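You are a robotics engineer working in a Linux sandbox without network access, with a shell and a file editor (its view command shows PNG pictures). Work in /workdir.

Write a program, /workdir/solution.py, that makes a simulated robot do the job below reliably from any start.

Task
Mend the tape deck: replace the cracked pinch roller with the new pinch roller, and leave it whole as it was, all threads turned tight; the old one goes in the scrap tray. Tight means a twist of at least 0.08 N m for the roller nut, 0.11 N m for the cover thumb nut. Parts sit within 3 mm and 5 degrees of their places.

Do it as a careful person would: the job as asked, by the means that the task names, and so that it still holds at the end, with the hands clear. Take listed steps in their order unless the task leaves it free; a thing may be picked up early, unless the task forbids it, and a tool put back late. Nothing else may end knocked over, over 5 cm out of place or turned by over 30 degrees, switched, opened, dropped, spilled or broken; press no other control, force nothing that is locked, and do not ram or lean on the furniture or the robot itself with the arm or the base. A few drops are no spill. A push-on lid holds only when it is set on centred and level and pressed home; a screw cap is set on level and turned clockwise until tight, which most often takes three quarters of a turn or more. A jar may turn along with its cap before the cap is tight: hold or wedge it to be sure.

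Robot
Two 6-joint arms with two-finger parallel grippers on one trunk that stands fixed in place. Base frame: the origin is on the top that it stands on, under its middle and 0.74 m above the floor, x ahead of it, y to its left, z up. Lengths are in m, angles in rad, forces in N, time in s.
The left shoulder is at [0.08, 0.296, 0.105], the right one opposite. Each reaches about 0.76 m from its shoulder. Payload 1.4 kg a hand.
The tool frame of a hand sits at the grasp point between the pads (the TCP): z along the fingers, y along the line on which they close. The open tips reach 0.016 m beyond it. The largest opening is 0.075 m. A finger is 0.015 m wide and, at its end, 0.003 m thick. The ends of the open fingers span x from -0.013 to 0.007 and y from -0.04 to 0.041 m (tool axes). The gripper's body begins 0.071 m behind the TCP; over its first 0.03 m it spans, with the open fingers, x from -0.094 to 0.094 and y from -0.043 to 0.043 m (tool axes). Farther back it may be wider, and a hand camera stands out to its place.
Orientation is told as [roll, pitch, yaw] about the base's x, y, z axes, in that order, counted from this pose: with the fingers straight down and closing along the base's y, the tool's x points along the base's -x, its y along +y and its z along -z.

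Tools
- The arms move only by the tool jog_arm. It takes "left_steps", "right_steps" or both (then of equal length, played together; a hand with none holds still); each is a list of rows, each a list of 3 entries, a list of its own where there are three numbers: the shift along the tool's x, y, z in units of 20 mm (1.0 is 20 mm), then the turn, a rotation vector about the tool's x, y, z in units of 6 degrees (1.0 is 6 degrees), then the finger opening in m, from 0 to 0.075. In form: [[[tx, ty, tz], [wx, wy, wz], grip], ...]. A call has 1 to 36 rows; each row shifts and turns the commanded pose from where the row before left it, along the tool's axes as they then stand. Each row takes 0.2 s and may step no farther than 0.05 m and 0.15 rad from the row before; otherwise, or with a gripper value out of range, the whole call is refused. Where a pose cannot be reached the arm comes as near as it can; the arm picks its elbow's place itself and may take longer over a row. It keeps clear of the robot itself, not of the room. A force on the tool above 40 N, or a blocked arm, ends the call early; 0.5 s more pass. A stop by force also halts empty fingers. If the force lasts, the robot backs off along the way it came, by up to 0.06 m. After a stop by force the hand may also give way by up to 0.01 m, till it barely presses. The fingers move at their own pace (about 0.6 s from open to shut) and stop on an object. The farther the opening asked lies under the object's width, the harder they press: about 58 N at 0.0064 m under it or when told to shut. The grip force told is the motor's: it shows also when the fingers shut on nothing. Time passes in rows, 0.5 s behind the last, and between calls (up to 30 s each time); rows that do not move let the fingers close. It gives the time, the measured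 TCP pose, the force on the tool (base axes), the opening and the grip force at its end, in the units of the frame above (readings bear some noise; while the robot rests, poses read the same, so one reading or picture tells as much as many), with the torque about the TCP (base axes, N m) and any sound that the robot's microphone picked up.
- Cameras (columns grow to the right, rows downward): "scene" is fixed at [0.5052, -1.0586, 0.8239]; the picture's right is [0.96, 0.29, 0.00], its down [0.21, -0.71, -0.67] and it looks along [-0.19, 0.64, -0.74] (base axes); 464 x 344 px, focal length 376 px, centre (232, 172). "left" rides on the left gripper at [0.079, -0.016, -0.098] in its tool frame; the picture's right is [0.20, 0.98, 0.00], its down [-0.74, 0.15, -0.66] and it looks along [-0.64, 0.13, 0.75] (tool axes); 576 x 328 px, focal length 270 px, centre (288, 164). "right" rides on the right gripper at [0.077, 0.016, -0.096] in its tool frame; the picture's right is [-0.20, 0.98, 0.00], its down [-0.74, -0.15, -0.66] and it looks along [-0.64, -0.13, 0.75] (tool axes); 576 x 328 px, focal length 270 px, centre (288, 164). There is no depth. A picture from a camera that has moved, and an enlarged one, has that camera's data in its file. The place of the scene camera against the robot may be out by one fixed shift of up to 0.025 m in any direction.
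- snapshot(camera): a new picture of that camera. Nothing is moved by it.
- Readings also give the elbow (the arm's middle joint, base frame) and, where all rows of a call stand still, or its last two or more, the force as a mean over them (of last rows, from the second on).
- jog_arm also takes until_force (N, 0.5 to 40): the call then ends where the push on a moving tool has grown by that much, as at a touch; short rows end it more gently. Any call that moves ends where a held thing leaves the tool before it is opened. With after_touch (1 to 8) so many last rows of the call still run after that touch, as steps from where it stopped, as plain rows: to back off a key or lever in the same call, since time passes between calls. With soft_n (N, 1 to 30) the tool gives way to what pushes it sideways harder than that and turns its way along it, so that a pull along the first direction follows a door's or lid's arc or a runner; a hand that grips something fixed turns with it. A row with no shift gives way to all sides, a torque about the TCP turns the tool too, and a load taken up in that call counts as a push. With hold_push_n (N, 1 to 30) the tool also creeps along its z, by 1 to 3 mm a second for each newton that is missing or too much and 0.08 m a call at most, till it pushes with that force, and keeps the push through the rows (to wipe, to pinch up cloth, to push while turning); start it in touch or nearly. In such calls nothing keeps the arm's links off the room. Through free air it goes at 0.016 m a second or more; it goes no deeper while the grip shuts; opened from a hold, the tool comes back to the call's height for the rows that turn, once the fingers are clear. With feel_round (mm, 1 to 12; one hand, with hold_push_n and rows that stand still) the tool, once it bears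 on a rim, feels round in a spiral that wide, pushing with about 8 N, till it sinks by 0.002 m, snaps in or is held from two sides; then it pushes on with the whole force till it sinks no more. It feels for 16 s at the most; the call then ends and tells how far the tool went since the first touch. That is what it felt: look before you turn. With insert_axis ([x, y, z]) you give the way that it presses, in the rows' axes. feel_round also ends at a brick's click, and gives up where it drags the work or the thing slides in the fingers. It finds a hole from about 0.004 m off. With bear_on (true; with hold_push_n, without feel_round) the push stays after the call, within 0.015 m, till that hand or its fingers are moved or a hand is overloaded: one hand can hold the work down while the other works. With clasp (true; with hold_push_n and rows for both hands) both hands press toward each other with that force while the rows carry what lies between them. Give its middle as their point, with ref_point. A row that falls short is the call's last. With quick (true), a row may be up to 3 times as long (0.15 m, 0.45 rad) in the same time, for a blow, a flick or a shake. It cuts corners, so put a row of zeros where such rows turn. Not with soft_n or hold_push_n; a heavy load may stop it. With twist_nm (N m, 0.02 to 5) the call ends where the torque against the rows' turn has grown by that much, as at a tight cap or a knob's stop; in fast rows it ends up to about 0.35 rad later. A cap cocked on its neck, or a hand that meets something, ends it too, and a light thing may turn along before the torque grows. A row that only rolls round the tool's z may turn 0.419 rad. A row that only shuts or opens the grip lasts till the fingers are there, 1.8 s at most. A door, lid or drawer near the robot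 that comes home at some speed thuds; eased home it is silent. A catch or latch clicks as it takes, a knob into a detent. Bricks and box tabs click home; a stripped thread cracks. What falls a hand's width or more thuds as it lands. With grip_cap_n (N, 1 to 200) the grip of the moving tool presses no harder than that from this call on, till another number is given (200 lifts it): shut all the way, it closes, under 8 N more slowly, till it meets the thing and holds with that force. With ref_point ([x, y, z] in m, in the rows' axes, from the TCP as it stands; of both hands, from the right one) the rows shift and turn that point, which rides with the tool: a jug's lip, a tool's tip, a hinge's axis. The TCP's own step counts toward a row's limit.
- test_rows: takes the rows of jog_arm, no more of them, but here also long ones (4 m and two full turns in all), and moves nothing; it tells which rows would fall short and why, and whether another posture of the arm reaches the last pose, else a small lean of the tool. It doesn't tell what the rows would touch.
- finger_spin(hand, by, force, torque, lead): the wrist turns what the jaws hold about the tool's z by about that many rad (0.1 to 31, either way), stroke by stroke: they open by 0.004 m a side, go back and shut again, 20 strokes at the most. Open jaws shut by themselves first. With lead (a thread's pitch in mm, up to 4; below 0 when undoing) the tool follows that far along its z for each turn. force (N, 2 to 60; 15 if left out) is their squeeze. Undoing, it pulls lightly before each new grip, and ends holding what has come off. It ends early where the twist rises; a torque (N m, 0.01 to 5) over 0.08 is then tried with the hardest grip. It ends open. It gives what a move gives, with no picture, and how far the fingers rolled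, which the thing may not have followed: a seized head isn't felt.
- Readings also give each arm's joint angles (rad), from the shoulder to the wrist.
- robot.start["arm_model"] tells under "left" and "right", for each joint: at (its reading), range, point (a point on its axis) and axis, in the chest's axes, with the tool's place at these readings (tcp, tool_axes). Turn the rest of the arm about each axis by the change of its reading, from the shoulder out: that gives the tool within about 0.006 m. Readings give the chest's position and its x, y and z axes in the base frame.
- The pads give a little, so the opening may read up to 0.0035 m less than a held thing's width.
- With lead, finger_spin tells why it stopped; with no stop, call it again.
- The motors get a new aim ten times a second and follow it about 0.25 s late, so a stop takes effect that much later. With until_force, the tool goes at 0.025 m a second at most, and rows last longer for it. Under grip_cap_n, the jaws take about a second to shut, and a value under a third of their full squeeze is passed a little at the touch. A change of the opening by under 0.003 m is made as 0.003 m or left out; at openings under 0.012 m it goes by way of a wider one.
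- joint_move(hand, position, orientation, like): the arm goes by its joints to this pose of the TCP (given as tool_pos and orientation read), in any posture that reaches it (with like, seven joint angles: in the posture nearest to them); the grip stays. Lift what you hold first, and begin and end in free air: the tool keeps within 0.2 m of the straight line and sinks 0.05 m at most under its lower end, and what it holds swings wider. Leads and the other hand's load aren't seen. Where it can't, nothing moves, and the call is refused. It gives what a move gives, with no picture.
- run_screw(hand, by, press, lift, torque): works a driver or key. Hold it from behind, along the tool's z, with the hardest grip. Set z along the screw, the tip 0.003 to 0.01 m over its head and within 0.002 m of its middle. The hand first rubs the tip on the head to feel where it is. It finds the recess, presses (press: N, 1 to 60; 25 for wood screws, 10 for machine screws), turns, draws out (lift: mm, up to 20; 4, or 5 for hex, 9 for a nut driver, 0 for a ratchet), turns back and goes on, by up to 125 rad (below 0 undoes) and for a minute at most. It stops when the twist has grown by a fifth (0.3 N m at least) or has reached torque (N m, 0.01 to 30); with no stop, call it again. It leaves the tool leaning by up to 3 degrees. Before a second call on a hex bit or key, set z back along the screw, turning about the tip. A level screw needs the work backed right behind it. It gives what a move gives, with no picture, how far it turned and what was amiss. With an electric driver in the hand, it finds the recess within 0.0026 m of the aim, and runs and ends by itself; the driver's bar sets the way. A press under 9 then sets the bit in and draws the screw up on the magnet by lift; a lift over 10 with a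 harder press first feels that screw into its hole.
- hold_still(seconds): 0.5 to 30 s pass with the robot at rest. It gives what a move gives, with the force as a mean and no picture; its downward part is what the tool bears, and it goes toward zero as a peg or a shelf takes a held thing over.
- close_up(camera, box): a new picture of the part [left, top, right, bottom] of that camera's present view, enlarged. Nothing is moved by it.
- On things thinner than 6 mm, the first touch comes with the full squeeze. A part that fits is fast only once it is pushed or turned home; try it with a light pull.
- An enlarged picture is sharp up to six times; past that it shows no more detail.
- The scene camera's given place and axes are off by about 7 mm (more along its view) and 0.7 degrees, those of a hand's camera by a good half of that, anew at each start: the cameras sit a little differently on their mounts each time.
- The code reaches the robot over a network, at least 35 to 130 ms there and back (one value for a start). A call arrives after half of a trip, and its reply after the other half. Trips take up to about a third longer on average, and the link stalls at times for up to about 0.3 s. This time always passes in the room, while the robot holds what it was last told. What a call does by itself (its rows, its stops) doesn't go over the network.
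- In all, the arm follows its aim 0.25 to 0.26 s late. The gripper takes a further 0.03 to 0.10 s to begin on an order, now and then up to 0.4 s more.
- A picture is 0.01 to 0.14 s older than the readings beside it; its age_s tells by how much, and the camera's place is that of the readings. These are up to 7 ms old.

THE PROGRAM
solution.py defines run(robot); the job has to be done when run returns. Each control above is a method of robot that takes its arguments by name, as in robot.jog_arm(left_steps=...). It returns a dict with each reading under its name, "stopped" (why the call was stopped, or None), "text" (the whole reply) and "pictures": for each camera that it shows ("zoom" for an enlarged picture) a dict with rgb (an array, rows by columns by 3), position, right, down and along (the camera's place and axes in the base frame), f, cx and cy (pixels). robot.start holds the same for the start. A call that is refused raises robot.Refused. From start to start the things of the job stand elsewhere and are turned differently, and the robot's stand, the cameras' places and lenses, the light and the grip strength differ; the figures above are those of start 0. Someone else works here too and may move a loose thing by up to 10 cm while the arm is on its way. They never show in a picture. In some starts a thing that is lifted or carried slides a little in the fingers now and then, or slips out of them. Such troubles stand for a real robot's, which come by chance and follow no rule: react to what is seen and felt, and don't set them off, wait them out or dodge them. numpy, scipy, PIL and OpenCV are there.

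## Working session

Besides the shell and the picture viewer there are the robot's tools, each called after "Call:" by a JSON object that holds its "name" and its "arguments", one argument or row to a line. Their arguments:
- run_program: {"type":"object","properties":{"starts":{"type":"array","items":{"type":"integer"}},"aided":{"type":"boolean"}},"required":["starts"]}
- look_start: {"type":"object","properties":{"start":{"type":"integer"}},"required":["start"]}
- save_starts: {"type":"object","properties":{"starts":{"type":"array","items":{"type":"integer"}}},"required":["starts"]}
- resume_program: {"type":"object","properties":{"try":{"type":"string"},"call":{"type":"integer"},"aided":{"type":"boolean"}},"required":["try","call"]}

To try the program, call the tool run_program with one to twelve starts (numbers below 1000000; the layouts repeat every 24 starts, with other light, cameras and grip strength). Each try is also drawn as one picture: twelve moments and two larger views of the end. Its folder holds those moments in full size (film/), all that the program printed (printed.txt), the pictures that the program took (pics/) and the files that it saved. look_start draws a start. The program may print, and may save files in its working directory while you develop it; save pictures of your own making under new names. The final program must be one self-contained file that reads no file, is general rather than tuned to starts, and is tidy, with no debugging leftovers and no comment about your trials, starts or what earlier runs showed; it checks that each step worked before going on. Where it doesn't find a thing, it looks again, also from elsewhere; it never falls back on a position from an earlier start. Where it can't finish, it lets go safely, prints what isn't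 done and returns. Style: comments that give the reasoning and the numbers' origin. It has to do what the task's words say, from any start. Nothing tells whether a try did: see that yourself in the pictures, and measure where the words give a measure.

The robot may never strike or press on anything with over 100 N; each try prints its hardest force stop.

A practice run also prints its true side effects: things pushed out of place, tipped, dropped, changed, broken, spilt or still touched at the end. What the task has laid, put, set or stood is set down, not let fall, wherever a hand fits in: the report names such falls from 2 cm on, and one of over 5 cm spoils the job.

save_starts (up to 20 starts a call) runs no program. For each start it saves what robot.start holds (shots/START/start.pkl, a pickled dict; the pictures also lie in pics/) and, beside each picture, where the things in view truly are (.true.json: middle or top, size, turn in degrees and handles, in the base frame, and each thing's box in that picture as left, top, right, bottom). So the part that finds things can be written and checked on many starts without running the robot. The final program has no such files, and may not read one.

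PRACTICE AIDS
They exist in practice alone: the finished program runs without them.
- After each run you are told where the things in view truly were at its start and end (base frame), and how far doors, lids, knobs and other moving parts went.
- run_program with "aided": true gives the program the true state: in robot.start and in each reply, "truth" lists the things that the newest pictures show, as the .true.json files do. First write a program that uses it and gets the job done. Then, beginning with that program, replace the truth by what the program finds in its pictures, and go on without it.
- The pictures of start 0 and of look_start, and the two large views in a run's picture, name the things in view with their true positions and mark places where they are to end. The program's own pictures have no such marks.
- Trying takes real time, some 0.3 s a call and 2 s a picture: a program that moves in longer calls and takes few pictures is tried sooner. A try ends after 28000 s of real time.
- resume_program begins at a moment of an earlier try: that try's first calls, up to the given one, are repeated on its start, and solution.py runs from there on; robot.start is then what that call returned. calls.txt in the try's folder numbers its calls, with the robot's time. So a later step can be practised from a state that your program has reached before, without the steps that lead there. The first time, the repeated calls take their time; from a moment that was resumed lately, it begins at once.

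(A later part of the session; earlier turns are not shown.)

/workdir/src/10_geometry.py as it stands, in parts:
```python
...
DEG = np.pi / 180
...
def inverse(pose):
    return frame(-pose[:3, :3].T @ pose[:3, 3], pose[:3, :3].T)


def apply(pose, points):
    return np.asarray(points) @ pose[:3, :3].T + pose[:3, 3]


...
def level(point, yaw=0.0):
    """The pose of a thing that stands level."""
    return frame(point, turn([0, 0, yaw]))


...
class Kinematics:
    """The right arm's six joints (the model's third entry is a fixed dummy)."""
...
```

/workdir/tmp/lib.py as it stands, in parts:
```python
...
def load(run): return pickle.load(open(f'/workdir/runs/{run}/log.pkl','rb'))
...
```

```bash
cd /workdir && cat src/30_shapes.py src/50_eyes.py
```

```text
# ---------------------------------------------------------------- shapes, in mm, measured from pictures
# Deck frame: the origin is on the table midway between the two cover studs, x runs along the
# cover from the supply side to the take-up side, y towards the reels, z up.

DECK_TOP = 68.5
REEL_TOP = 73.5
STUDS = ((-69.7, 0.4), (70.1, 0.4))
SPINDLE = (19.8, -3.9)
COVER_FOOT = 69


def deck_outline(eye):
    parts = [rectangle(-78.2, 78.2, -36.2, 36.9, DECK_TOP + 0.2, 5, 1),         # the dark plate
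             line((-169, -46.6, DECK_TOP), (169, -46.6, DECK_TOP), (0, -1, 0), 50, 0),
             line((-169, 221.7, DECK_TOP), (169, 221.7, DECK_TOP), (0, 1, 0), 50, 0)]
    for side in (-1, 1):
        reel = circle((88 * side, 138, REEL_TOP), 43.55, 48, 1)
        reel[facing(reel, eye), 2] = DECK_TOP * MM      # its near side shows its foot
        parts += [reel, circle((140 * side, 30, 85.7), 11, 16, 0)]
        if side * eye[0] < 169 * MM:                    # a wooden cheek, seen from the inside
            parts += [line((169.15 * side, -46, DECK_TOP), (169.15 * side, 221, DECK_TOP), (side, 0, 0), 40, -1),
                      line((181.4 * side, -46, 69.85), (181.4 * side, 221, 69.85), (side, 0, 0), 40, 1)]
    return np.vstack(parts)


# The deck's plan, for searching, and what stands on it and can hide its edges.
DECK_PLAN = np.vstack([rectangle(-181.4, 181.4, -46.6, 221.7, 0, 8, 0),
                       circle((-88, 138, 0), 43.55, 48, 0), circle((88, 138, 0), 43.55, 48, 0)])
DECK_SOLID = box(-182, 182, -47, 222, 0, 70)
FIXTURES = [drum(-70, 0, 5, 68, 123), drum(70, 0, 5, 68, 123), box(-51, -19, 0, 18, 68, 89),
            drum(20, 17, 3, 68, 91), drum(20, -4, 3, 68, 103)]
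# The knobs and the reels' hubs look much like loose rings.
KNOBS = [drum(x * side, y, 12, 68, top) for side in (-1, 1) for x, y, top in ((140, 30, 86), (88, 138, 88))]
# The hand also keeps off the reels, the keys along the front, and the leaflet that leans behind the deck.
OBSTACLES = [DECK_SOLID, *FIXTURES, *KNOBS, drum(-88, 138, 45, 68, 74), drum(88, 138, 45, 68, 74),
             box(-170, 170, -62, -47, 0, 60),
             np.vstack([box(-330, 330, 250, 500, 0, 1), box(-330, 330, 330, 500, 269, 270)])]


class Part:
    """A loose part. Its frame lies in the middle of its underside, and its heading is the hand's yaw
    when gripped. place is its pose in the deck frame; while it is carried, held is its pose in the
    tool frame. home is where it belongs. Coming down there it meets its pin at the height tip,
    and at the height clear it is free to go sideways. berth is its own free spot on the deck."""
    berth_yaw = None

    def __init__(self, name, home, tip, clear, berth):
        self.name, self.home, self.tip, self.clear = name, np.array(home) * MM, tip * MM, clear * MM
        self.berth = np.r_[berth, DECK_TOP] * MM
        self.place, self.held = level(self.home), None

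    def on_pin(self):
        return np.linalg.norm(self.place[:2, 3] - self.home[:2]) < 4 * MM


class Ring(Part):
    """A round part with a bore; radii are those of the circles on its top."""
    yaws = (0,)
    yaw_within = 4 * DEG
    grip_height = 18 * MM       # the fingertips, 16 mm beyond the TCP, stay 2 mm above the underside

    def __init__(self, name, radii, height, home, tip, berth):
        super().__init__(name, home, tip, tip + 6, berth)
        self.width, self.height = 2 * radii[0] * MM, height * MM
        self.face = np.vstack([circle((0, 0, height), radius, int(4 * radius) + 12, 0) for radius in radii])
        self.solid = drum(0, 0, radii[0] + 0.5, 0, height)
        self.rest = self.home[2]

    def outline(self, eye):
        return self.face


class Nut(Ring):
    """A ring with a thread; set on its stud, it rests all its turns above its seat."""
    TURNS = 6

    def __init__(self, name, radii, height, home, tip, berth, pitch):
        super().__init__(name, radii, height, home, tip, berth)
        self.pitch = pitch * MM
        self.rest += self.TURNS * self.pitch


class Cover(Part):
    """The head cover. It is hollow: its top plate meets the studs' tips."""
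    width, height, rest = 56 * MM, 41 * MM, COVER_FOOT * MM
    berth_yaw = 90 * DEG        # between the reels
    yaws = np.arange(0, 180, 2) * DEG
    yaw_within = 0.5 * DEG      # 0.6 mm at the studs
    grip_height = 22 * MM       # held low, so that the hand can lift it over the studs without leaning
    label, rim = rectangle(-52.1, 52.1, -12.2, 12.2, 42.1, 3, -1), rectangle(-86, 86, -28, 28, 41, 5, 0)
    face = np.vstack([label, rim])
    solid = box(-86, 86, -28, 28, 0, 42)

    def __init__(self):
        super().__init__('head cover', (*np.mean(STUDS, axis=0), COVER_FOOT), 85, 130, (0, 132))

    def outline(self, eye):
        holes = [circle((x, 0, 41), 3.5, 12, 0) for x in (-70, 70)]
        return np.vstack([self.label, self.rim[~facing(self.rim, eye)], *holes])


# The scrap tray, 130 by 100 mm: points that are red, and a band round it that is not.
TRAY_FLOOR = 4 * MM
TRAY_INSIDE = np.stack(np.meshgrid(np.linspace(-60, 60, 16), np.linspace(-45, 45, 12), [0]), -1).reshape(-1, 3) * MM
TRAY_AROUND = np.vstack([rectangle(-65 - d, 65 + d, -50 - d, 50 + d, 0, 6, 0)[:, :3] for d in (10, 18)])

# A finger's outline in the tool frame, y counted from its inner face: the outer edge
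# from the tip upwards, and the inner face's edge across the tip and up its far side.
FINGER_OUTER = np.array([(6.8, 2.76, 16.2), (6.86, 7.71, -12.0), (6.88, 23.29, -49.5)])
FINGER_INNER = np.array([(6.22, 0.07, 15.46), (-4.14, 0.07, 15.62), (-15.7, 0.07, 2.85), (-36.6, 0, -21.7)])
FINGER_ROOT = np.array([(8, 26, -58), (8, 0, -58), (-50, 0, -40)])


def finger_outline(opening):
    parts = []
    for side in (-1, 1):
        outer, inner = ((p + [0, opening / 2 / MM, 0]) * [1, side, 1] for p in (FINGER_OUTER, FINGER_INNER))
        parts += [line(outer[0], outer[1], (0, side, 0), 20, 1), line(outer[1], outer[2], (0, side, 0), 16, 1)]
        if side < 0 or opening > 0.042:                 # else the camera is behind that inner face
            parts += [line(inner[0], inner[1], (0, -side, 0), 8, 1), line(inner[1], inner[2], (0, -side, 0), 14, 1)]
        parts.append(line(0.9 * outer[0] + 0.1 * inner[0], 0.4 * outer[0] + 0.6 * inner[0], (0.3, 0, 1), 3, 1))
    return np.vstack(parts)


def hand_solids(opening):
    solids = [box(-50, 12, -70, 70, -75, -57)]
    for side in (-1, 1):
        for corners in (np.vstack([FINGER_OUTER[:2], FINGER_INNER]),
                        np.vstack([FINGER_OUTER[1:], FINGER_INNER[2:], FINGER_ROOT])):
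            solids.append((corners * MM + [0, opening / 2, 0]) * [1, side, 1])
    return solids


def hand_bodies(opening):
    """For keeping them clear: the fingers, which widen and thicken from their tips, the
    gripper's body, its camera and the wrist."""
    half = opening / 2 / MM
    cuts = [box(back, 7, half, half + thick, z, z)
            for z, back, thick in ((16, -4, 3), (-12, -29, 9), (-40, -52, 22), (-58, -52, 27))]
    fingers = [np.vstack(part) * [1, side, 1] for part in (cuts[:2], cuts[1:]) for side in (-1, 1)]
    side = max(45, half + 27)
    return [*fingers, box(-62, 10, -side, side, -75, -56), box(-94, 10, -45, 45, -101, -68),
            box(62, 96, 0, 32, -115, -80), drum(-44, 0, 45, -260, -100)]


# ---------------------------------------------------------------- the hand camera

class Eyes:
    """Finds the hand's true pose over the deck, and the loose things, in the hand camera's pictures."""

    def __init__(self, robot, arm, things):
        self.robot, self.arm, self.things = robot, arm, things
        # The pose of the tool in the camera's axes: as told at first, then as the fingers show.
        self.tool_view = inverse(Picture(robot.start['pictures']['right']).camera) @ read_pose(robot.start)
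        self.picture = None

    def snapshot(self, camera='right'):
        return Picture(self.robot.snapshot(camera=camera)['pictures'][camera])

    def close_up(self, view, point, zoom):
        half = self.picture.size / zoom / 2
        middle = np.clip(self.picture.project(view, point), half, self.picture.size - half)
        corners = np.round(np.r_[middle - half, middle + half]).astype(int).tolist()
        return Picture(self.robot.close_up(camera='right', box=corners)['pictures']['zoom'])

    def view(self):
        return self.tool_view @ inverse(self.arm.pose())

    def hand_mask(self, picture):
        return picture.mask(self.tool_view, hand_solids(self.arm.opening))

    def pose_of(self, thing):
        return thing.place if thing.held is None else self.arm.pose() @ thing.held

    def solids(self, but=None):
        return [apply(self.pose_of(thing), thing.solid) for thing in self.things
                if thing is not but and self.pose_of(thing) is not None]

    def fit_fingers(self):
        """The camera sits up to 12 mm and half a degree off its told place; the fingers show where."""
        self.picture = self.snapshot()
        samples, pose = finger_outline(self.arm.opening), self.tool_view
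        for picture, reaches in ((self.picture, (16, 10, 6, 4, 2)), (self.close_up(pose, (0, 0, 0), 2.6), (5, 3, 2))):
            fit = Fit(picture, np.eye(4), pose, lambda view: samples[picture.shows(view, samples[:, :3])],
                      [6 * MM] * 3 + [0.25 * DEG] * 3, reaches)
            pose = fit.pose
        log('fingers %.2f' % fit.share, inverse(pose)[:3, 3] / MM)  # DEV
        if fit.share > 0.7:
            self.tool_view = pose
        return fit.share > 0.7

    def track(self, spread, reaches):
        """Fits the deck in the picture, from the arm's idea of its pose. Gives the fit and the true pose."""
        picture, tool = self.picture, self.arm.pose()
        hand_mask, solids = self.hand_mask(picture), FIXTURES + self.solids()
        # The deck is fitted as a body that turns about the place of the fingertips.
        pivot = frame(tool[:3, 3])

        def outline(pivot_view):
            deck_view = pivot_view @ inverse(pivot)
            samples = deck_outline(inverse(deck_view)[:3, 3])
            samples = samples[picture.shows(deck_view, samples[:, :3], hand_mask | picture.mask(deck_view, solids))]
            samples[:, :3] -= pivot[:3, 3]
            return samples

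        fit = Fit(picture, self.view(), pivot, outline, np.repeat(spread, 3), reaches)
        return fit, pivot @ inverse(fit.pose) @ tool

    def look(self, refit=False):
        """Takes a picture and corrects the arm's idea of its pose by what it shows of the deck."""
        self.picture = self.snapshot()
        fit, tool = self.track((2 * MM, 0.6 * DEG), (6, 4, 2.5, 1.5))
        log('  look %.2f %d' % (fit.share, fit.count), difference(tool, self.arm.pose())[:3] / MM, (difference(tool, self.arm.pose())[3:] / DEG).round(1))  # DEV
        good = fit.share > 0.7 and fit.count > 20
        if good:
            self.arm.learn(tool, refit and fit.count > 70)
        return good

    def catch_deck(self, tries):
        """The same from a rough idea, by fits from guesses ever farther off. At first the wrist's
        joints are out by up to 6 degrees, and the scene camera's idea of the deck by up to 70 mm."""
        arm, chance = self.arm, np.random.default_rng(0)
        correction = arm.correction
        for k in range(tries):
            reach = min(20 + 0.3 * k, 90) * MM
            arm.correction = correction + chance.uniform(-1, 1, 6) * [reach, reach, 0, *[3 * DEG] * 3] * (k > 0)
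            fit, tool = self.track((20 * MM, 5 * DEG), (16, 14, 10, 8, 6, 4, 2.5, 1.5))
            arm.correction = correction
            if fit.share > 0.78 and fit.count > 90:     # a wrong fit finds up to two thirds of the edges
                log('  caught %d %.2f %d' % (k, fit.share, fit.count), difference(tool, arm.pose())[:3] / MM)  # DEV
                arm.learn(tool, True)
                return True
        return False

    def fit(self, thing, world, guess, spread, picture=None):
        """Fits a thing in a close-up of the latest picture; world is the view of its pose's frame."""
        if picture is None:
            extent = np.ptp(self.picture.project(world @ guess, thing.face[:, :3]), axis=0)
            zoom = np.min(self.picture.size / (extent + 30))
            picture = self.close_up(world @ guess, (0, 0, thing.height), min(zoom, 3.5)) if zoom > 1.5 else self.picture
        hidden = self.hand_mask(picture)

        def outline(view):
            samples = thing.outline(inverse(view)[:3, 3])
            return samples[picture.shows(view, samples[:, :3], hidden)]

        pixel = np.linalg.norm(apply(world @ guess, (0, 0, 0))) / picture.focal
        reaches = np.maximum(np.array([3, 2, 1.2, 0.8, 0.8]) * MM / pixel, 2)
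        fit = Fit(picture, world, guess, outline, spread, reaches, least_contrast=5)
        fit.picture, fit.good = picture, fit.share > 0.55 and fit.count > 0.3 * len(thing.face)
        log('  fit', thing.name, '%.2f %d/%d' % (fit.share, fit.count, len(thing.face)), fit.pose[:3, 3] / MM, 'd', difference(fit.pose, guess)[:3] / MM, (difference(fit.pose, guess)[3:] / DEG).round(1))  # DEV
        return fit

    def measure(self, thing, guess=None):
        """Refines where a thing stands; tells whether it is there."""
        guess = thing.place if guess is None else guess
        # Heights on the deck are known; the table's is known less well, so far from the deck.
        rise = 0.2 * MM if guess[2, 3] > 0.05 else 3 * MM
        fit = self.fit(thing, self.view(), guess, [3 * MM, 3 * MM, rise, 0.05 * DEG, 0.05 * DEG, 3 * DEG])
        if fit.good:
            thing.place = fit.pose
        return fit.good

    def gauge(self, thing, heights):
        """Finds how high a thing sits on its pin, near one of the heights; tells whether it is there."""
        fits, picture = [], None
        for height in heights:
            guess = level((*thing.home[:2], height), 0 if isinstance(thing, Cover) else heading(thing.place))
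            fits.append(self.fit(thing, self.view(), guess, [0.4 * MM, 0.4 * MM, 3 * MM, 1e-3, 1e-3, 1 * DEG], picture))
            picture = fits[-1].picture
        best = max(fits, key=lambda fit: fit.count)
        good = best.good and np.linalg.norm(best.pose[:2, 3] - thing.home[:2]) < 2 * MM
        if good:
            thing.place = best.pose
        return good

    def measure_held(self, thing):
        """Checks how a thing sits in the fingers, and takes it in if it has slid."""
        fit = self.fit(thing, self.tool_view, thing.held, [2 * MM, 2 * MM, 0.2 * MM, 0.1 * DEG, 0.1 * DEG, 2 * DEG])
        if not fit.good or np.linalg.norm(difference(fit.pose, thing.held)[:3]) > 0.6 * MM:
            # Between flat pads it can only shift along them and pivot about the closing line.
            slid = self.fit(thing, self.tool_view, thing.held, [2 * MM, 0.5 * MM, 2 * MM, 0.3 * DEG, 4 * DEG, 1 * DEG],
                            fit.picture)
            fit = slid if slid.count > 0.9 * fit.count else fit
        if fit.good:
            thing.held = fit.pose
        return fit.good

    def search(self, thing, centre, reach, allowed=None):
        """Looks for a thing that stands at centre's height; gives the score and the pose."""
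        view, hidden = self.view(), self.hand_mask(self.picture)
        if centre[2] < 0.05:
            hidden |= self.picture.mask(view, [DECK_SOLID])
        size = np.abs(thing.face[:, :2]).max()
        top = TopView(self.picture, view, centre + [0, 0, thing.height], reach + size, 1 * MM, hidden)
        free = np.linalg.norm((top.points - centre)[..., :2], axis=2) < reach
        if allowed is not None:
            free &= allowed(top.points)
        score, pose = top.find(thing.face, thing.yaws, free)
        log('  search', thing.name, '%.2f' % score, pose[:3, 3] / MM)  # DEV
        # Both ends of the cover look alike: it is taken to lie nearly the way it did.
        yaw = 0 if thing.place is None else heading(thing.place)
        if len(thing.yaws) > 1:
            yaw += wrapped(2 * (heading(pose) - yaw)) / 2
        return score, level(pose[:3, 3] - [0, 0, thing.height], yaw)

    def search_tray(self, centre, reach):
        """The score and the pose of a red oblong on the table: up to 1 for its inside and 1 for around it."""
        view = self.view()
        hidden = self.hand_mask(self.picture) | self.picture.mask(view, [DECK_SOLID, *self.solids()])
        top = TopView(self.picture, view, np.r_[centre[:2], 0.014], reach + 0.09, 3 * MM, hidden)
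        # Its red is over 1.8 times its green in any light; the table's is under 1.3 times.
        red = np.where(top.colour[..., 0] > 1.55 * top.colour[..., 1], 1.0, -1.0)[..., None] * top.seen[..., None]

        def score_map(pose):
            return (top.scores(red, apply(pose, TRAY_INSIDE), np.ones((len(TRAY_INSIDE), 1)))
                    - top.scores(red, apply(pose, TRAY_AROUND), np.ones((len(TRAY_AROUND), 1))))

        near = np.linalg.norm(top.points[..., :2] - centre[:2], axis=2) < reach
        score, pose = top.best(score_map, np.arange(0, 180, 6) * DEG, near)
        log('  tray %.2f' % score, pose[:3, 3] / MM, '%.0f' % (heading(pose) / DEG))  # DEV
        return score, raised(pose, TRAY_FLOOR - pose[2, 3])
```

```bash
cd /workdir && cat src/20_edges.py; cat dev/harness.py; cat dev/e11.py dev/build.sh; cat tmp/lib.py
```

```text
# ---------------------------------------------------------------- fitting outlines to pictures
# An outline is an array with a row per sample: point, tangent, outward direction and
# polarity (+1: brighter outside, -1: darker outside, 0: either).

def line(a, b, outward, count, polarity):
    a, b = np.array(a) * MM, np.array(b) * MM
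    share = 0.03 + 0.94 * (np.arange(count) + 0.5) / count
    fixed = np.r_[(b - a) / np.linalg.norm(b - a), outward, polarity]
    return np.c_[a + share[:, None] * (b - a), np.tile(fixed, (count, 1))]


def circle(centre, radius, count, polarity):
    angle = (np.arange(count) + 0.5) * 2 * np.pi / count
    out = np.c_[np.cos(angle), np.sin(angle), 0 * angle]
    return np.c_[(np.array(centre) + radius * out) * MM, np.cross([0, 0, 1], out), out, np.full(count, polarity)]


def rectangle(x0, x1, y0, y1, z, spacing, polarity):
    nx, ny = int((x1 - x0) / spacing), int((y1 - y0) / spacing)
    return np.vstack([line((x0, y0, z), (x1, y0, z), (0, -1, 0), nx, polarity),
                      line((x0, y1, z), (x1, y1, z), (0, 1, 0), nx, polarity),
                      line((x0, y0, z), (x0, y1, z), (-1, 0, 0), ny, polarity),
                      line((x1, y0, z), (x1, y1, z), (1, 0, 0), ny, polarity)])


def facing(outline, eye):
    """Which samples lie on a side that is turned towards the eye."""
    return np.sum(outline[:, 6:9] * (eye - outline[:, :3]), axis=1) > 0


def box(x0, x1, y0, y1, z0, z1):
    return np.array([(x, y, z) for x in (x0, x1) for y in (y0, y1) for z in (z0, z1)]) * MM


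def drum(x, y, radius, z0, z1):
    return np.vstack([circle((x, y, z), radius, 12, 0)[:, :3] for z in (z0, z1)])


class Picture:
    """A picture with its lens. A view is the pose of some thing in the camera's axes."""

    def __init__(self, data):
        self.rgb = data['rgb']
        self.size = np.array(self.rgb.shape[1::-1])
        self.focal = data['f']
        self.centre = np.array([data['cx'], data['cy']]) - 0.5      # pixel centres are whole numbers here
        axes = np.array([data['right'], data['down'], data['along']]).T
        self.camera = frame(data['position'], Rotation.from_matrix(axes).as_matrix())
        # A lens blurs light, not grey values: edges lie true only once the gamma is undone.
        self.light = cv2.GaussianBlur((self.rgb.astype(np.float32) / 255) ** 2.2, (0, 0), 0.7)

    def project(self, view, points):
        seen = apply(view, points)
        return self.focal * seen[..., :2] / np.maximum(seen[..., 2:], 0.005) + self.centre

    def on_plane(self, view, pixel, height):
        """Where the pixel's ray meets the plane z = height of the viewed frame."""
        camera = inverse(view)
        ray = camera[:3, :3] @ np.r_[(np.asarray(pixel) - self.centre) / self.focal, 1]
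        return camera[:3, 3] + ray * (height - camera[2, 3]) / ray[2]

    def mask(self, view, solids, margin=3):
        """The pixels that convex solids (arrays of corners) cover."""
        covered = np.zeros(self.rgb.shape[:2], np.uint8)
        for corners in solids:
            if apply(view, corners)[:, 2].min() > 0.005:
                hull = cv2.convexHull(np.round(self.project(view, corners)).astype(np.int32))
                cv2.fillConvexPoly(covered, hull, 1)
                cv2.polylines(covered, [hull], True, 1, 2 * margin)
        return covered > 0

    def shows(self, view, points, hidden=None):
        pixels = np.round(self.project(view, points)).astype(int)
        inside = np.all((pixels > 3) & (pixels < self.size - 4), axis=1) & (apply(view, points)[:, 2] > 0.02)
        if hidden is not None:
            inside[inside] = ~hidden[pixels[inside, 1], pixels[inside, 0]]
        return inside

    def normals(self, view, outline):
        """The samples' pixels and their outward normals in the picture."""
        pixels = self.project(view, outline[:, :3])
        along = self.project(view, outline[:, :3] + 1e-4 * outline[:, 3:6]) - pixels
        out = self.project(view, outline[:, :3] + 1e-4 * outline[:, 6:9]) - pixels
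        normals = along[:, ::-1] * [1, -1] / (np.linalg.norm(along, axis=1, keepdims=True) + 1e-12)
        return pixels, normals * np.where(np.sum(normals * out, axis=1) < 0, -1, 1)[:, None]

    def sample(self, image, pixels):
        pixels = pixels.astype(np.float32)
        return cv2.remap(image, pixels[..., 0], pixels[..., 1], cv2.INTER_LINEAR, borderMode=cv2.BORDER_REPLICATE)

    def edges(self, pixels, normals, polarity, reach):
        """Offset along each normal to the best edge within reach, and its contrast in grey values."""
        offsets = np.arange(-reach - 1.5, reach + 1.51, 0.5)
        grid = pixels[:, None] + offsets[None, :, None] * normals[:, None]
        side = (normals[:, ::-1] * [1, -1])[:, None]
        profile = sum(self.sample(self.light, grid + k * side) for k in (-1.5, 0, 1.5)) / 3
        rise, offsets = profile[:, 4:] - profile[:, :-4], offsets[2:-2]
        slope = np.where(polarity[:, None] * rise.sum(2) < 0, 0, np.linalg.norm(rise, axis=2))
        brightness = (profile[:, 4:] + profile[:, :-4]).mean(2) / 2 + 0.01
        contrast = (slope * 255 / 2.2 * brightness ** (1 / 2.2 - 1))[:, 1:-1]
        contrast *= (slope[:, 1:-1] >= slope[:, :-2]) & (slope[:, 1:-1] >= slope[:, 2:])
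        best = np.argmax(contrast * (1 - 0.5 * (offsets[1:-1] / (reach + 1)) ** 2), axis=1)
        rows = np.arange(len(best))
        a, b, c = (slope[rows, best + k] for k in range(3))
        peak = np.clip(0.5 * (a - c) / np.minimum(a - 2 * b + c, -1e-9), -1, 1)
        return offsets[best + 1] + 0.5 * peak, contrast[rows, best]


class Fit:
    """Moves a body, by edges in a picture, from a guessed pose to its true one.

    world is the view of the frame in which the pose counts; outline(view) gives the body's
    visible samples; spread is how far the guess may be out (x, y, z and three turns).
    """

    def __init__(self, picture, world, guess, outline, spread, reaches, least_contrast=10):
        self.pose, self.share, self.count = guess, 0.0, 0
        prior = np.diag(1 / np.asarray(spread, float) ** 2)
        self.information = np.zeros((6, 6))
        for reach in reaches:
            samples = outline(world @ self.pose)
            if len(samples) < 6:
                self.share, self.count = 0.0, 0
                return
            pixels, normals = picture.normals(world @ self.pose, samples)
            offsets, contrast = picture.edges(pixels, normals, samples[:, 9], reach)
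            found = contrast > least_contrast
            goals, normals, points = (pixels + offsets[:, None] * normals)[found], normals[found], samples[found, :3]
            scale = max(reach / 5, 0.3)
            for _ in range(5):
                seen = apply(world @ self.pose, points)
                misses = np.sum((goals - picture.project(world @ self.pose, points)) * normals, axis=1)
                pull = np.c_[normals, -np.sum(normals * seen[:, :2], axis=1) / seen[:, 2]]
                pull = (pull * picture.focal / seen[:, 2:]) @ world[:3, :3]
                jacobian = np.c_[pull, np.cross(points @ self.pose[:3, :3].T, pull)]
                # Cauchy weights; neighbouring samples err alike, so each counts for a quarter.
                weighted = jacobian.T / (4 * (scale ** 2 + misses ** 2))
                self.information = weighted @ jacobian
                step = np.linalg.solve(self.information + prior,
                                       weighted @ misses - prior @ difference(self.pose, guess))
                self.pose = nudged(self.pose, step)
            self.count = int(np.sum(np.abs(misses) < 2.5 * scale))
            self.share = self.count / len(samples)


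class TopView:
    """A picture redrawn as seen from above, on the level plane through centre, for searching."""

    def __init__(self, picture, view, centre, reach, cell, hidden=None):
        steps = np.arange(-reach, reach + cell / 2, cell)
        self.cell = cell
        self.points = centre + np.stack(np.meshgrid(steps, steps, [0]), -1)[:, :, 0]
        seen = picture.shows(view, self.points.reshape(-1, 3), hidden).reshape(self.points.shape[:2])
        self.seen = cv2.erode(seen.astype(np.uint8), np.ones((3, 3), np.uint8)) > 0
        pixels_a_cell = cell * picture.focal / np.linalg.norm(apply(view, centre))
        smooth = cv2.GaussianBlur(picture.rgb.astype(np.float32), (0, 0), max(0.4 * pixels_a_cell, 0.4))
        self.colour = picture.sample(smooth, picture.project(view, self.points))

    def edge_maps(self):
        """The edges' direction as a doubled angle, of about unit length wherever the colour changes."""
        colour = cv2.GaussianBlur(np.log(self.colour + 20), (0, 0), 0.8)
        dy, dx = np.gradient(colour, axis=(0, 1))
        scale = self.seen / (np.sum(dx * dx + dy * dy, axis=2) + 0.001)
        return np.dstack([np.sum(dx * dx - dy * dy, axis=2) * scale, np.sum(2 * dx * dy, axis=2) * scale])

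    def scores(self, maps, points, weights):
        """For each place, the mean of the maps at the points about it, times their weights."""
        cells = np.round(points[:, :2] / self.cell).astype(int)
        half = np.abs(cells).max()
        kernel = np.zeros((2 * half + 1, 2 * half + 1, maps.shape[2]), np.float32)
        np.add.at(kernel, (cells[:, 1] + half, cells[:, 0] + half), weights / len(points))
        return sum(cv2.filter2D(maps[..., k].astype(np.float32), -1, kernel[..., k], borderType=cv2.BORDER_CONSTANT)
                   for k in range(maps.shape[2]))

    def best(self, score_map, yaws, allowed=True):
        """The level pose, among the yaws and allowed places, where score_map(pose) is highest."""
        best = (-np.inf, None)
        for yaw in yaws:
            scores = np.where(allowed, score_map(level((0, 0, 0), yaw)), -1)
            if scores.max() > best[0]:
                best = (scores.max(), level(self.points.reshape(-1, 3)[scores.argmax()], yaw))
        return best

    def find(self, outline, yaws=(0,), allowed=True):
        """The score, 1 at the most, and the pose at which an outline lies best on the edges."""
        maps = self.edge_maps()

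        def score_map(pose):
            x, y, _ = apply(pose, outline[:, 6:9]).T
            return self.scores(maps, apply(pose, outline[:, :3]), np.c_[x * x - y * y, 2 * x * y])

        return self.best(score_map, yaws, allowed)


# ======== dev harness
import pickle, time, traceback
np.set_printoptions(precision=1, suppress=True, linewidth=250)
OUT=open('trace.txt','w')
class Rec:
    def __init__(s,r): s.r=r;s.start=r.start;s.Refused=r.Refused;s.log=[('start',{},r.start)];s.t=0;s.base=0
    def __getattr__(s,name):
        def f(**k):
            r=getattr(s.r,name)(**k);s.t=r.get('time',s.t)
            s.log.append((name,k,dict(r,state=JOB and (JOB.hand.arm.pose(),JOB.hand.eyes.tool_view,JOB.hand.arm.opening))))
            ex={a:v for a,v in r.items() if not a.startswith(('left_','right_','chest','text','pictures','truth','time','right joints allow','taken','stopped in','stops so')) and v is not None and name not in('close_up','test_rows')}
            if ex: log('   !!',name,str(ex)[:250])
            return r
        return f
    def save(s): pickle.dump(s.log,open('log.pkl','wb'))
REC=None;JOB=None;T0=time.time()
def truth(robot,key='nut'):
    for n,k,r in robot.log[::-1]:
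        if 'truth' in r: return [(t['name'][:9],t['centre'],t['yaw'],t['tilt']) for t in r['truth'] if key in t['name'] and 'centre' in t]
def log(*a): print(f'[{REC.base+len(REC.log)-1} {REC.t:.0f}s]',*a,file=OUT,flush=True)
def show(arm,tag,target=None,*more):
    P=arm.pose();r=arm.reading
    tilt=np.degrees(turn_vector(P[:3,:3]@upright((0,0,0),yaw_of(P))[:3,:3].T))[:2]
    log(tag,*(('p',P[:3,3]*1e3) if target is None else('err',difference(P,target)[:3]*1e3)),'yaw %.1f'%np.degrees(yaw_of(P)),'tilt',tilt,'F',*r['right_ft_force'],'M',*r['right_moment'],'w %.1f'%(arm.opening*1e3),r['right_grip_force'],*more)
import io
class Pick(pickle.Pickler):
    def persistent_id(s,o):
        if o is REC: return 'robot'
        if isinstance(o,type) and o.__name__ in CLASSES: return o.__name__
class Unpick(pickle.Unpickler):
    def persistent_load(s,p): return REC if p=='robot' else globals()[p]
CLASSES='Job Arm Eyes Kinematics Ring Cover Nut Hand Picture'.split()
def savestate(name,job):
    with open(name+'.pkl','wb') as f: Pick(f).dump((job,REC.base+len(REC.log)-1))
    log('STATE',name,'real %.0f'%(time.time()-T0))
def loadstate(f):
    global JOB
    JOB,REC.base=Unpick(open('/workdir/runs/'+f+'.pkl','rb')).load();return JOB
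def fresh(robot):
    global JOB
    JOB=Job(robot);return JOB
def dosteps(job,a=0,b=99):
    for i,(name,step) in list(enumerate(job.steps()))[a:b]:
        log('=====',i,name);step();savestate('s%d'%i,job)
def run(robot):
    global REC
    REC=Rec(robot)
    try: main(REC)
    except Exception:
        log(traceback.format_exc()[-900:]);print('EXC',traceback.format_exc().splitlines()[-1])
    finally: REC.save()
def main(robot):
    job=fresh(robot)
    try: dosteps(job)
    finally: job.hand.retire()
#!/bin/bash
cd /workdir; cat src/[0-6]*.py dev/harness.py "$@" > solution.py; python3 -m py_compile solution.py && echo built
import glob,pickle,sys,time,os
for f in sorted(glob.glob('/workdir/src/[0-6]*.py')): exec(compile(open(f).read(),f,'exec'))
np.set_printoptions(precision=2, suppress=True, linewidth=200)
def log(*a): print(*a)
def show(*a): pass
class Unpick(pickle.Unpickler):
    def persistent_load(s,p): return None if p=='robot' else globals()[p]
def loadstate(f): return Unpick(open('/workdir/runs/'+f+'.pkl','rb')).load()[0]
def load(run): return pickle.load(open(f'/workdir/runs/{run}/log.pkl','rb'))
def views(L,idx):
    out=[]
    for i in idx:
        n,k,r=L[i];P,tv,op=r['state'];out.append((tv@inverse(P),Picture(list(r['pictures'].values())[0]),tv,op))
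    return out
def multi(x0,make,pics,reaches=(10,6,4,3),least=6):
    x=np.array(x0,float)
    for reach in reaches:
        obs=[]
        for view,p,tv,op in pics:
            s=make(x,inverse(view)[:3,3]);ok=p.shows(view,s[:,:3],p.mask(tv,hand_solids(op)))
            if ok.sum()<3:continue
            px,nr=p.normals(view,s);o,c=p.edges(px,nr,s[:,9],reach);ok&=c>least
            obs.append((view,p,ok,(px+o[:,None]*nr)[ok],nr[ok],inverse(view)[:3,3]))
        f=lambda x:np.concatenate([((p.project(v,make(x,e)[ok,:3])-g)*n).sum(1) for v,p,ok,g,n,e in obs])
        r=least_squares(f,x,loss='cauchy',f_scale=reach/4);x=r.x
    return x,round(np.median(np.abs(r.fun)),2),len(r.fun)
def overlay(pics,shapes,name,cols=3,fx=1.0):
    ims=[]
    for view,p,tv,op in pics:
        im=cv2.resize((255*(p.rgb[...,::-1]/255)**.6).astype(np.uint8),None,fx=fx,fy=fx,interpolation=cv2.INTER_CUBIC)
        for s in shapes:
            for u in (p.project(view,s[:,:3])+.5)*fx-.5:cv2.circle(im,tuple(np.round(u).astype(int).tolist()),1,(0,255,0),-1)
        ims.append(cv2.resize(im,(int(576*fx),int(328*fx))))
    while len(ims)%cols: ims.append(0*ims[0])
    cv2.imwrite(name,np.vstack([np.hstack(ims[i:i+cols]) for i in range(0,len(ims),cols)]))
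def plot(name,grid,ylim,w=500,h=130):
    """grid[r][c]=(title,[(x,y,colour)],vlines)"""
    rows=[]
    for row in grid:
        ims=[]
        for title,series,vl in row:
            im=np.full((h,w,3),255,np.uint8);xs=np.concatenate([np.asarray(s[0],float) for s in series]);x0,x1=xs.min(),xs.max()+1e-9
            X=lambda x:int(5+(x-x0)/(x1-x0)*(w-10));Y=lambda y:int(h/2-np.clip(y/ylim,-1,1)*(h/2-2))
            for y in (-.5,0,.5): cv2.line(im,(0,Y(y*ylim)),(w,Y(y*ylim)),(200,200,200) if y else (120,120,120))
            for x in vl: cv2.line(im,(X(x),0),(X(x),h),(0,0,255))
            for xs,ys,col in series:
                for x,y in zip(xs,ys): cv2.circle(im,(X(x),Y(y)),2,col,-1)
            cv2.putText(im,title,(3,12),0,.4,(0,0,0));cv2.rectangle(im,(0,0),(w-1,h-1),(0,0,0));ims.append(im)
        rows.append(np.hstack(ims))
    cv2.imwrite(name,np.vstack(rows))
def commands(L):
    K=Kinematics(L[0][2]);P=read_pose(L[0][2]);q=np.array(L[0][2]['right_joint angles'])[K.JOINTS];out={}
    for i,(n,k,r) in enumerate(L):
        if n=='jog_arm':
            qs=[]
            for s,w,g in k['right_steps']:
                P=P@frame(np.array(s)*0.02,turn(np.array(w)*6*DEG));q=K.solve(P,q,K.low,K.high);qs.append(q)
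            rough=np.array(r['right_joint angles'])[K.JOINTS];m=K.solve(read_pose(r),rough,rough-.02,rough+.02)
            if r['stopped'] or 'short by' in r['text']: P=read_pose(r);q=m
            out[i]=(np.array(qs),m)
    return out
```

```bash
cd /workdir && cat tmp/t13.py; cat tmp/t17.py; ls shots | tr '\n' ' '; ls shots/0 shots/0/pics; python3 -c "
import json
for t in json.load(open('shots/20/pics/000_scene.true.json')) if isinstance(json.load(open('shots/20/pics/000_scene.true.json')),list) else [json.load(open('shots/20/pics/000_scene.true.json'))]: print(str(t)[:3000])"
```

```text
__name__='x'
exec(open('/workdir/tmp/t8.py').read())
r=job.new_roller
for lean in (15,-15,30,-30,-40):
    r.place=level((0,0,0));r.held=inverse(hand.grasp(r,0,lean*DEG))@r.place;hand.carried=r
    p=r.berth
    print(lean,end=' ')
    try: hand.choose([hand.holding_at(p,y) for y in hand.yaws_at(p)],r,p[2],lambda pose:raised(pose,.03))
    except Failure as e: print(e)
exec(open('/workdir/tmp/lib.py').read())
np.set_printoptions(precision=2)
for run in ['024_start20','025_start33','025_start49','025_start26','025_start52','025_start30','025_start24','025_start58','025_start44','025_start60','023_start3','023_start5','023_start14','023_start15']:
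    L=load(run);rows=[(r['right_joint angles'][1],i,r) for i,(n,k,r) in enumerate(L) if n=='jog_arm']
    sel=[x for x in rows if any('leant' in a for a in x[2])][:3] if run[:3]=='024' or run.endswith('33') else []
    for q2,i,r in sel+[max(rows,key=lambda x:x[0])]:
        print(run,i,np.array(r['right_joint angles'])[[0,1,3,4]],'elbow',r['right_elbow'],'tcp',(r['state'][0][:3,3]*1e3).round(0),[a[-22:] for a in r if 'leant' in a])
0 1 10 11 12 13 14 15 17 18 19 2 20 21 22 23 3 4 5 6 7 8 9 shots/0:
pics
start.pkl

shots/0/pics:
000_left.json
000_left.png
000_left.true.json
000_right.json
000_right.png
000_right.true.json
000_scene.json
000_scene.png
000_scene.true.json
{'time_s': 0.0, 'things': [{'name': 'new pinch roller', 'centre': [0.063, -0.047, 0.007], 'size': [0.032, 0.03, 0.013], 'yaw': -149.0, 'tilt': 0, 'foot_top_z': [0.0, 0.013], 'box': [184, 102, 193, 111]}, {'name': 'head cover', 'centre': [0.298, -0.38, 0.09], 'size': [0.172, 0.056, 0.041], 'yaw': -45.0, 'tilt': 0, 'foot_top_z': [0.069, 0.11], 'box': [209, 150, 261, 210]}, {'name': 'cover thumb nut', 'centre': [0.249, -0.331, 0.116], 'size': [0.023, 0.022, 0.013], 'yaw': -45.0, 'tilt': 0, 'foot_top_z': [0.11, 0.123], 'box': [216, 151, 225, 160]}, {'name': 'cover thumb nut', 'centre': [0.348, -0.43, 0.116], 'size': [0.023, 0.022, 0.013], 'yaw': -67.0, 'tilt': 0, 'foot_top_z': [0.11, 0.123], 'box': [244, 186, 253, 196]}, {'name': 'deck scrap', 'top': [0.631, -0.566, 0.004], 'size': [0.122, 0.092], 'yaw': -55.0}, {'name': 'tape deck', 'centre': [0.361, -0.318, 0.062], 'size': [0.364, 0.274, 0.123], 'yaw': -45.0, 'tilt': 0, 'foot_top_z': [0.0, 0.123], 'box': [192, 114, 338, 252]}]}
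```

```bash
cd /workdir && cat tmp/t8.py; cat > tmp/t20.py <<'EOF'
exec(open('/workdir/tmp/lib.py').read())
import json
for s in range(24):
    if s==16: continue
    T={t['name']:t for t in json.load(open(f'shots/{s}/pics/000_scene.true.json'))['things']}
    c=T['head cover'];deck=level((*c['centre'][:2],0),c['yaw']*DEG)
    tr=T.get('deck scrap');nr=T.get('new pinch roller')
    st=pickle.load(open(f'shots/{s}/start.pkl','rb'));K=Kinematics(st)
    sh=apply(inverse(deck),K.points[0])
    p=apply(inverse(deck),tr['top'])
    print(s,'deck',c['centre'][:2],c['yaw'],'sh',(sh*1e3).round(),'tray',(p*1e3).round(),'yaw',tr['yaw']-c['yaw'],'r %.0f dir %.0f'%(np.linalg.norm((p-sh)[:2])*1e3,np.degrees(np.arctan2(*(p-sh)[1::-1]))),tr['size'],'roller',nr and (apply(inverse(deck),nr['centre'])*1e3).round())
print(K.low,K.high,K.points,K.axes,K.at,K.tool)
EOF
python3 tmp/t20.py
```

```text
exec(open('/workdir/tmp/lib.py').read())
O=pickle.load(open('runs/024_start20/oracle.pkl','rb'))
job=loadstate('023_start3/s10');arm=job.hand.arm;hand=job.hand;hand.shunned=[]
def lee(poses):
    p=poses[-1];k=min(O,key=lambda k:np.linalg.norm(difference(O[k][2],p)*[1,1,1,.1,.1,.1]))
    if np.linalg.norm(difference(O[k][2],p)*[1,1,1,.1,.1,.1])>.012: return .008
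    n,text,g=O[k];m=re.search(r'fall short: row (\d+)',text)
    return min(4*MM*((int(m[1])-1-n)//5 if m else 2),.008)
arm.leeway=lee
def pick(r,point):
    r.place=level(np.array(point)*MM);p=r.place[:3,3]
    ways=list(product(hand.yaws_at(p),np.array([0,15,-15,30,-30,-40])*DEG));poses=[hand.grasp(r,*w) for w in ways]
    print(r.name,point,end=' ');t=time.time()
    try: b=hand.choose(poses,r,p[2],lambda pose:backed(pose,r.height+.018));print('    ',np.degrees(next(w for w,q in zip(ways,poses) if q is b)),'%.1fs'%(time.time()-t))
    except Failure as e: print(e)
if __name__=='__main__':
  for pt in ((-231,5,0),(-245,45,0),(-402,69,0),(-378,-10,0),(-125,-10,68.5)): pick(job.new_roller,pt)
  job.new_roller.place=level(job.new_roller.home)
  for part in (job.roller_nut,job.spacer): pick(part,part.berth/MM)
  job.cover.place=level(job.cover.home)
  for part in (job.left_nut,job.right_nut): pick(part,part.berth/MM)
0 deck [0.298, -0.38] -45.0 sh [-225. -112.   64.] tray [286. -82.   4.] yaw -37.0 r 511 dir 3 [0.122, 0.092] roller [-300.   44.    7.]
1 deck [0.298, -0.38] -45.0 sh [-225. -112.   64.] tray [270.   6.   4.] yaw -9.0 r 509 dir 13 [0.122, 0.092] roller [-241.   42.    7.]
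2 deck [0.298, -0.381] -45.0 sh [-225. -111.   64.] tray [292. -23.   4.] yaw -9.0 r 525 dir 10 [0.122, 0.092] roller [-253.   57.    7.]
3 deck [0.297, -0.382] -46.0 sh [-223. -114.   64.] tray [301. 111.   4.] yaw -22.0 r 570 dir 23 [0.122, 0.092] roller [-261.  156.    7.]
4 deck [0.297, -0.382] -46.0 sh [-223. -114.   64.] tray [269. 121.   4.] yaw -1.0 r 546 dir 25 [0.122, 0.092] roller [-283.  100.    7.]
5 deck [0.298, -0.381] -45.0 sh [-225. -111.   64.] tray [317. 132.   4.] yaw -24.0 r 595 dir 24 [0.122, 0.092] roller [-296.   45.    7.]
6 deck [0.298, -0.38] -45.0 sh [-225. -112.   64.] tray [279.  23.   4.] yaw 20.0 r 521 dir 15 [0.122, 0.092] roller None
7 deck [0.298, -0.38] -45.0 sh [-225. -112.   64.] tray [310. 163.   4.] yaw -38.0 r 602 dir 27 [0.122, 0.092] roller [-303.  182.    7.]
8 deck [0.298, -0.38] -45.0 sh [-225. -112.   64.] tray [297. -61.   4.] yaw 23.0 r 524 dir 6 [0.122, 0.092] roller [-278.   39.    7.]
9 deck [0.298, -0.381] -45.0 sh [-226. -111.   64.] tray [357.  49.   4.] yaw 10.0 r 604 dir 15 [0.122, 0.092] roller [-268.  190.    7.]
10 deck [0.298, -0.38] -45.0 sh [-225. -112.   64.] tray [323.  57.   4.] yaw 23.0 r 574 dir 17 [0.122, 0.092] roller [-325.   90.    7.]Traceback (most recent call last):
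  File "/workdir/tmp/t20.py", line 10, in <module>
    p=apply(inverse(deck),tr['top'])
                          ~~^^^^^^^
TypeError: 'NoneType' object is not subscriptable
```

```bash
cd /workdir && sed -i "s/    p=apply(inverse(deck),tr\['top'\])/    if tr is None: print(s,'no tray',list(T));continue\n    p=apply(inverse(deck),tr['top'])/" tmp/t20.py && python3 tmp/t20.py | tail -32 | cut -c1-200
```

```text
5 deck [0.298, -0.381] -45.0 sh [-225. -111.   64.] tray [317. 132.   4.] yaw -24.0 r 595 dir 24 [0.122, 0.092] roller [-296.   45.    7.]
6 deck [0.298, -0.38] -45.0 sh [-225. -112.   64.] tray [279.  23.   4.] yaw 20.0 r 521 dir 15 [0.122, 0.092] roller None
7 deck [0.298, -0.38] -45.0 sh [-225. -112.   64.] tray [310. 163.   4.] yaw -38.0 r 602 dir 27 [0.122, 0.092] roller [-303.  182.    7.]
8 deck [0.298, -0.38] -45.0 sh [-225. -112.   64.] tray [297. -61.   4.] yaw 23.0 r 524 dir 6 [0.122, 0.092] roller [-278.   39.    7.]
9 deck [0.298, -0.381] -45.0 sh [-226. -111.   64.] tray [357.  49.   4.] yaw 10.0 r 604 dir 15 [0.122, 0.092] roller [-268.  190.    7.]
10 deck [0.298, -0.38] -45.0 sh [-225. -112.   64.] tray [323.  57.   4.] yaw 23.0 r 574 dir 17 [0.122, 0.092] roller [-325.   90.    7.]
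11 no tray ['new pinch roller', 'head cover', 'cover thumb nut', 'tape deck', 'scrap tray', 'leaflet']
12 deck [0.298, -0.38] -45.0 sh [-225. -112.   64.] tray [300. 136.   4.] yaw -26.0 r 580 dir 25 [0.122, 0.092] roller [-274.  151.    7.]
13 deck [0.298, -0.381] -45.0 sh [-226. -111.   64.] tray [300. -69.   4.] yaw -33.0 r 527 dir 5 [0.122, 0.092] roller [-326.   94.    7.]
14 deck [0.297, -0.383] -46.0 sh [-224. -113.   64.] tray [287.  34.   4.] yaw 17.0 r 532 dir 16 [0.122, 0.092] roller [-278.   26.    7.]
15 deck [0.296, -0.383] -46.0 sh [-224. -112.   64.] tray [319. -22.   4.] yaw -2.0 r 550 dir 9 [0.122, 0.092] roller [-359.   56.    7.]
17 deck [0.298, -0.38] -45.0 sh [-225. -112.   64.] tray [347.  57.   4.] yaw 4.0 r 597 dir 16 [0.122, 0.092] roller [-351.  190.    7.]
18 deck [0.298, -0.381] -45.0 sh [-225. -111.   64.] tray [337. 110.   4.] yaw 6.0 r 604 dir 21 [0.122, 0.092] roller [-253.  173.    7.]
19 deck [0.298, -0.38] -45.0 sh [-225. -112.   64.] tray [283.  38.   4.] yaw 39.0 r 529 dir 16 [0.122, 0.092] roller [-230.    5.    7.]
20 deck [0.298, -0.38] -45.0 sh [-225. -112.   64.] tray [367. 104.   4.] yaw -10.0 r 630 dir 20 [0.122, 0.092] roller [-402.   69.    7.]
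21 deck [0.297, -0.382] -46.0 sh [-224. -113.   64.] tray [299. 112.   4.] yaw -14.0 r 569 dir 23 [0.122, 0.092] roller [-299.  141.    7.]
22 deck [0.298, -0.38] -45.0 sh [-225. -112.   64.] tray [307.  98.   4.] yaw 33.0 r 572 dir 21 [0.122, 0.092] roller [-233.  151.    7.]
23 deck [0.298, -0.38] -45.0 sh [-225. -112.   64.] tray [303.  62.   4.] yaw 9.0 r 556 dir 18 [0.122, 0.092] roller [-242.  167.    7.]
[-2.58 -1.54  0.03 -1.54  0.03 -2.06] [3.02 2.06 3.05 1.54 3.11 2.06] [[ 0.06 -0.3   0.06]
 [ 0.07 -0.32  0.1 ]
 [ 0.08 -0.33  0.37]
 [ 0.21 -0.54  0.36]
 [ 0.23 -0.57  0.29]
 [ 0.21 -0.54  0.25]] [[ 0.    0.    1.  ]
 [ 0.86  0.52  0.  ]
 [ 0.86  0.52  0.  ]
 [ 0.86  0.52  0.  ]
 [-0.52  0.86 -0.  ]
 [ 0.   -0.   -1.  ]] [-1.03  0.04  1.8   1.31  1.57 -1.02] [[-1.    0.01  0.    0.16]
 [ 0.01  1.   -0.   -0.54]
 [-0.   -0.   -1.    0.12]
 [ 0.    0.    0.    1.  ]]
```

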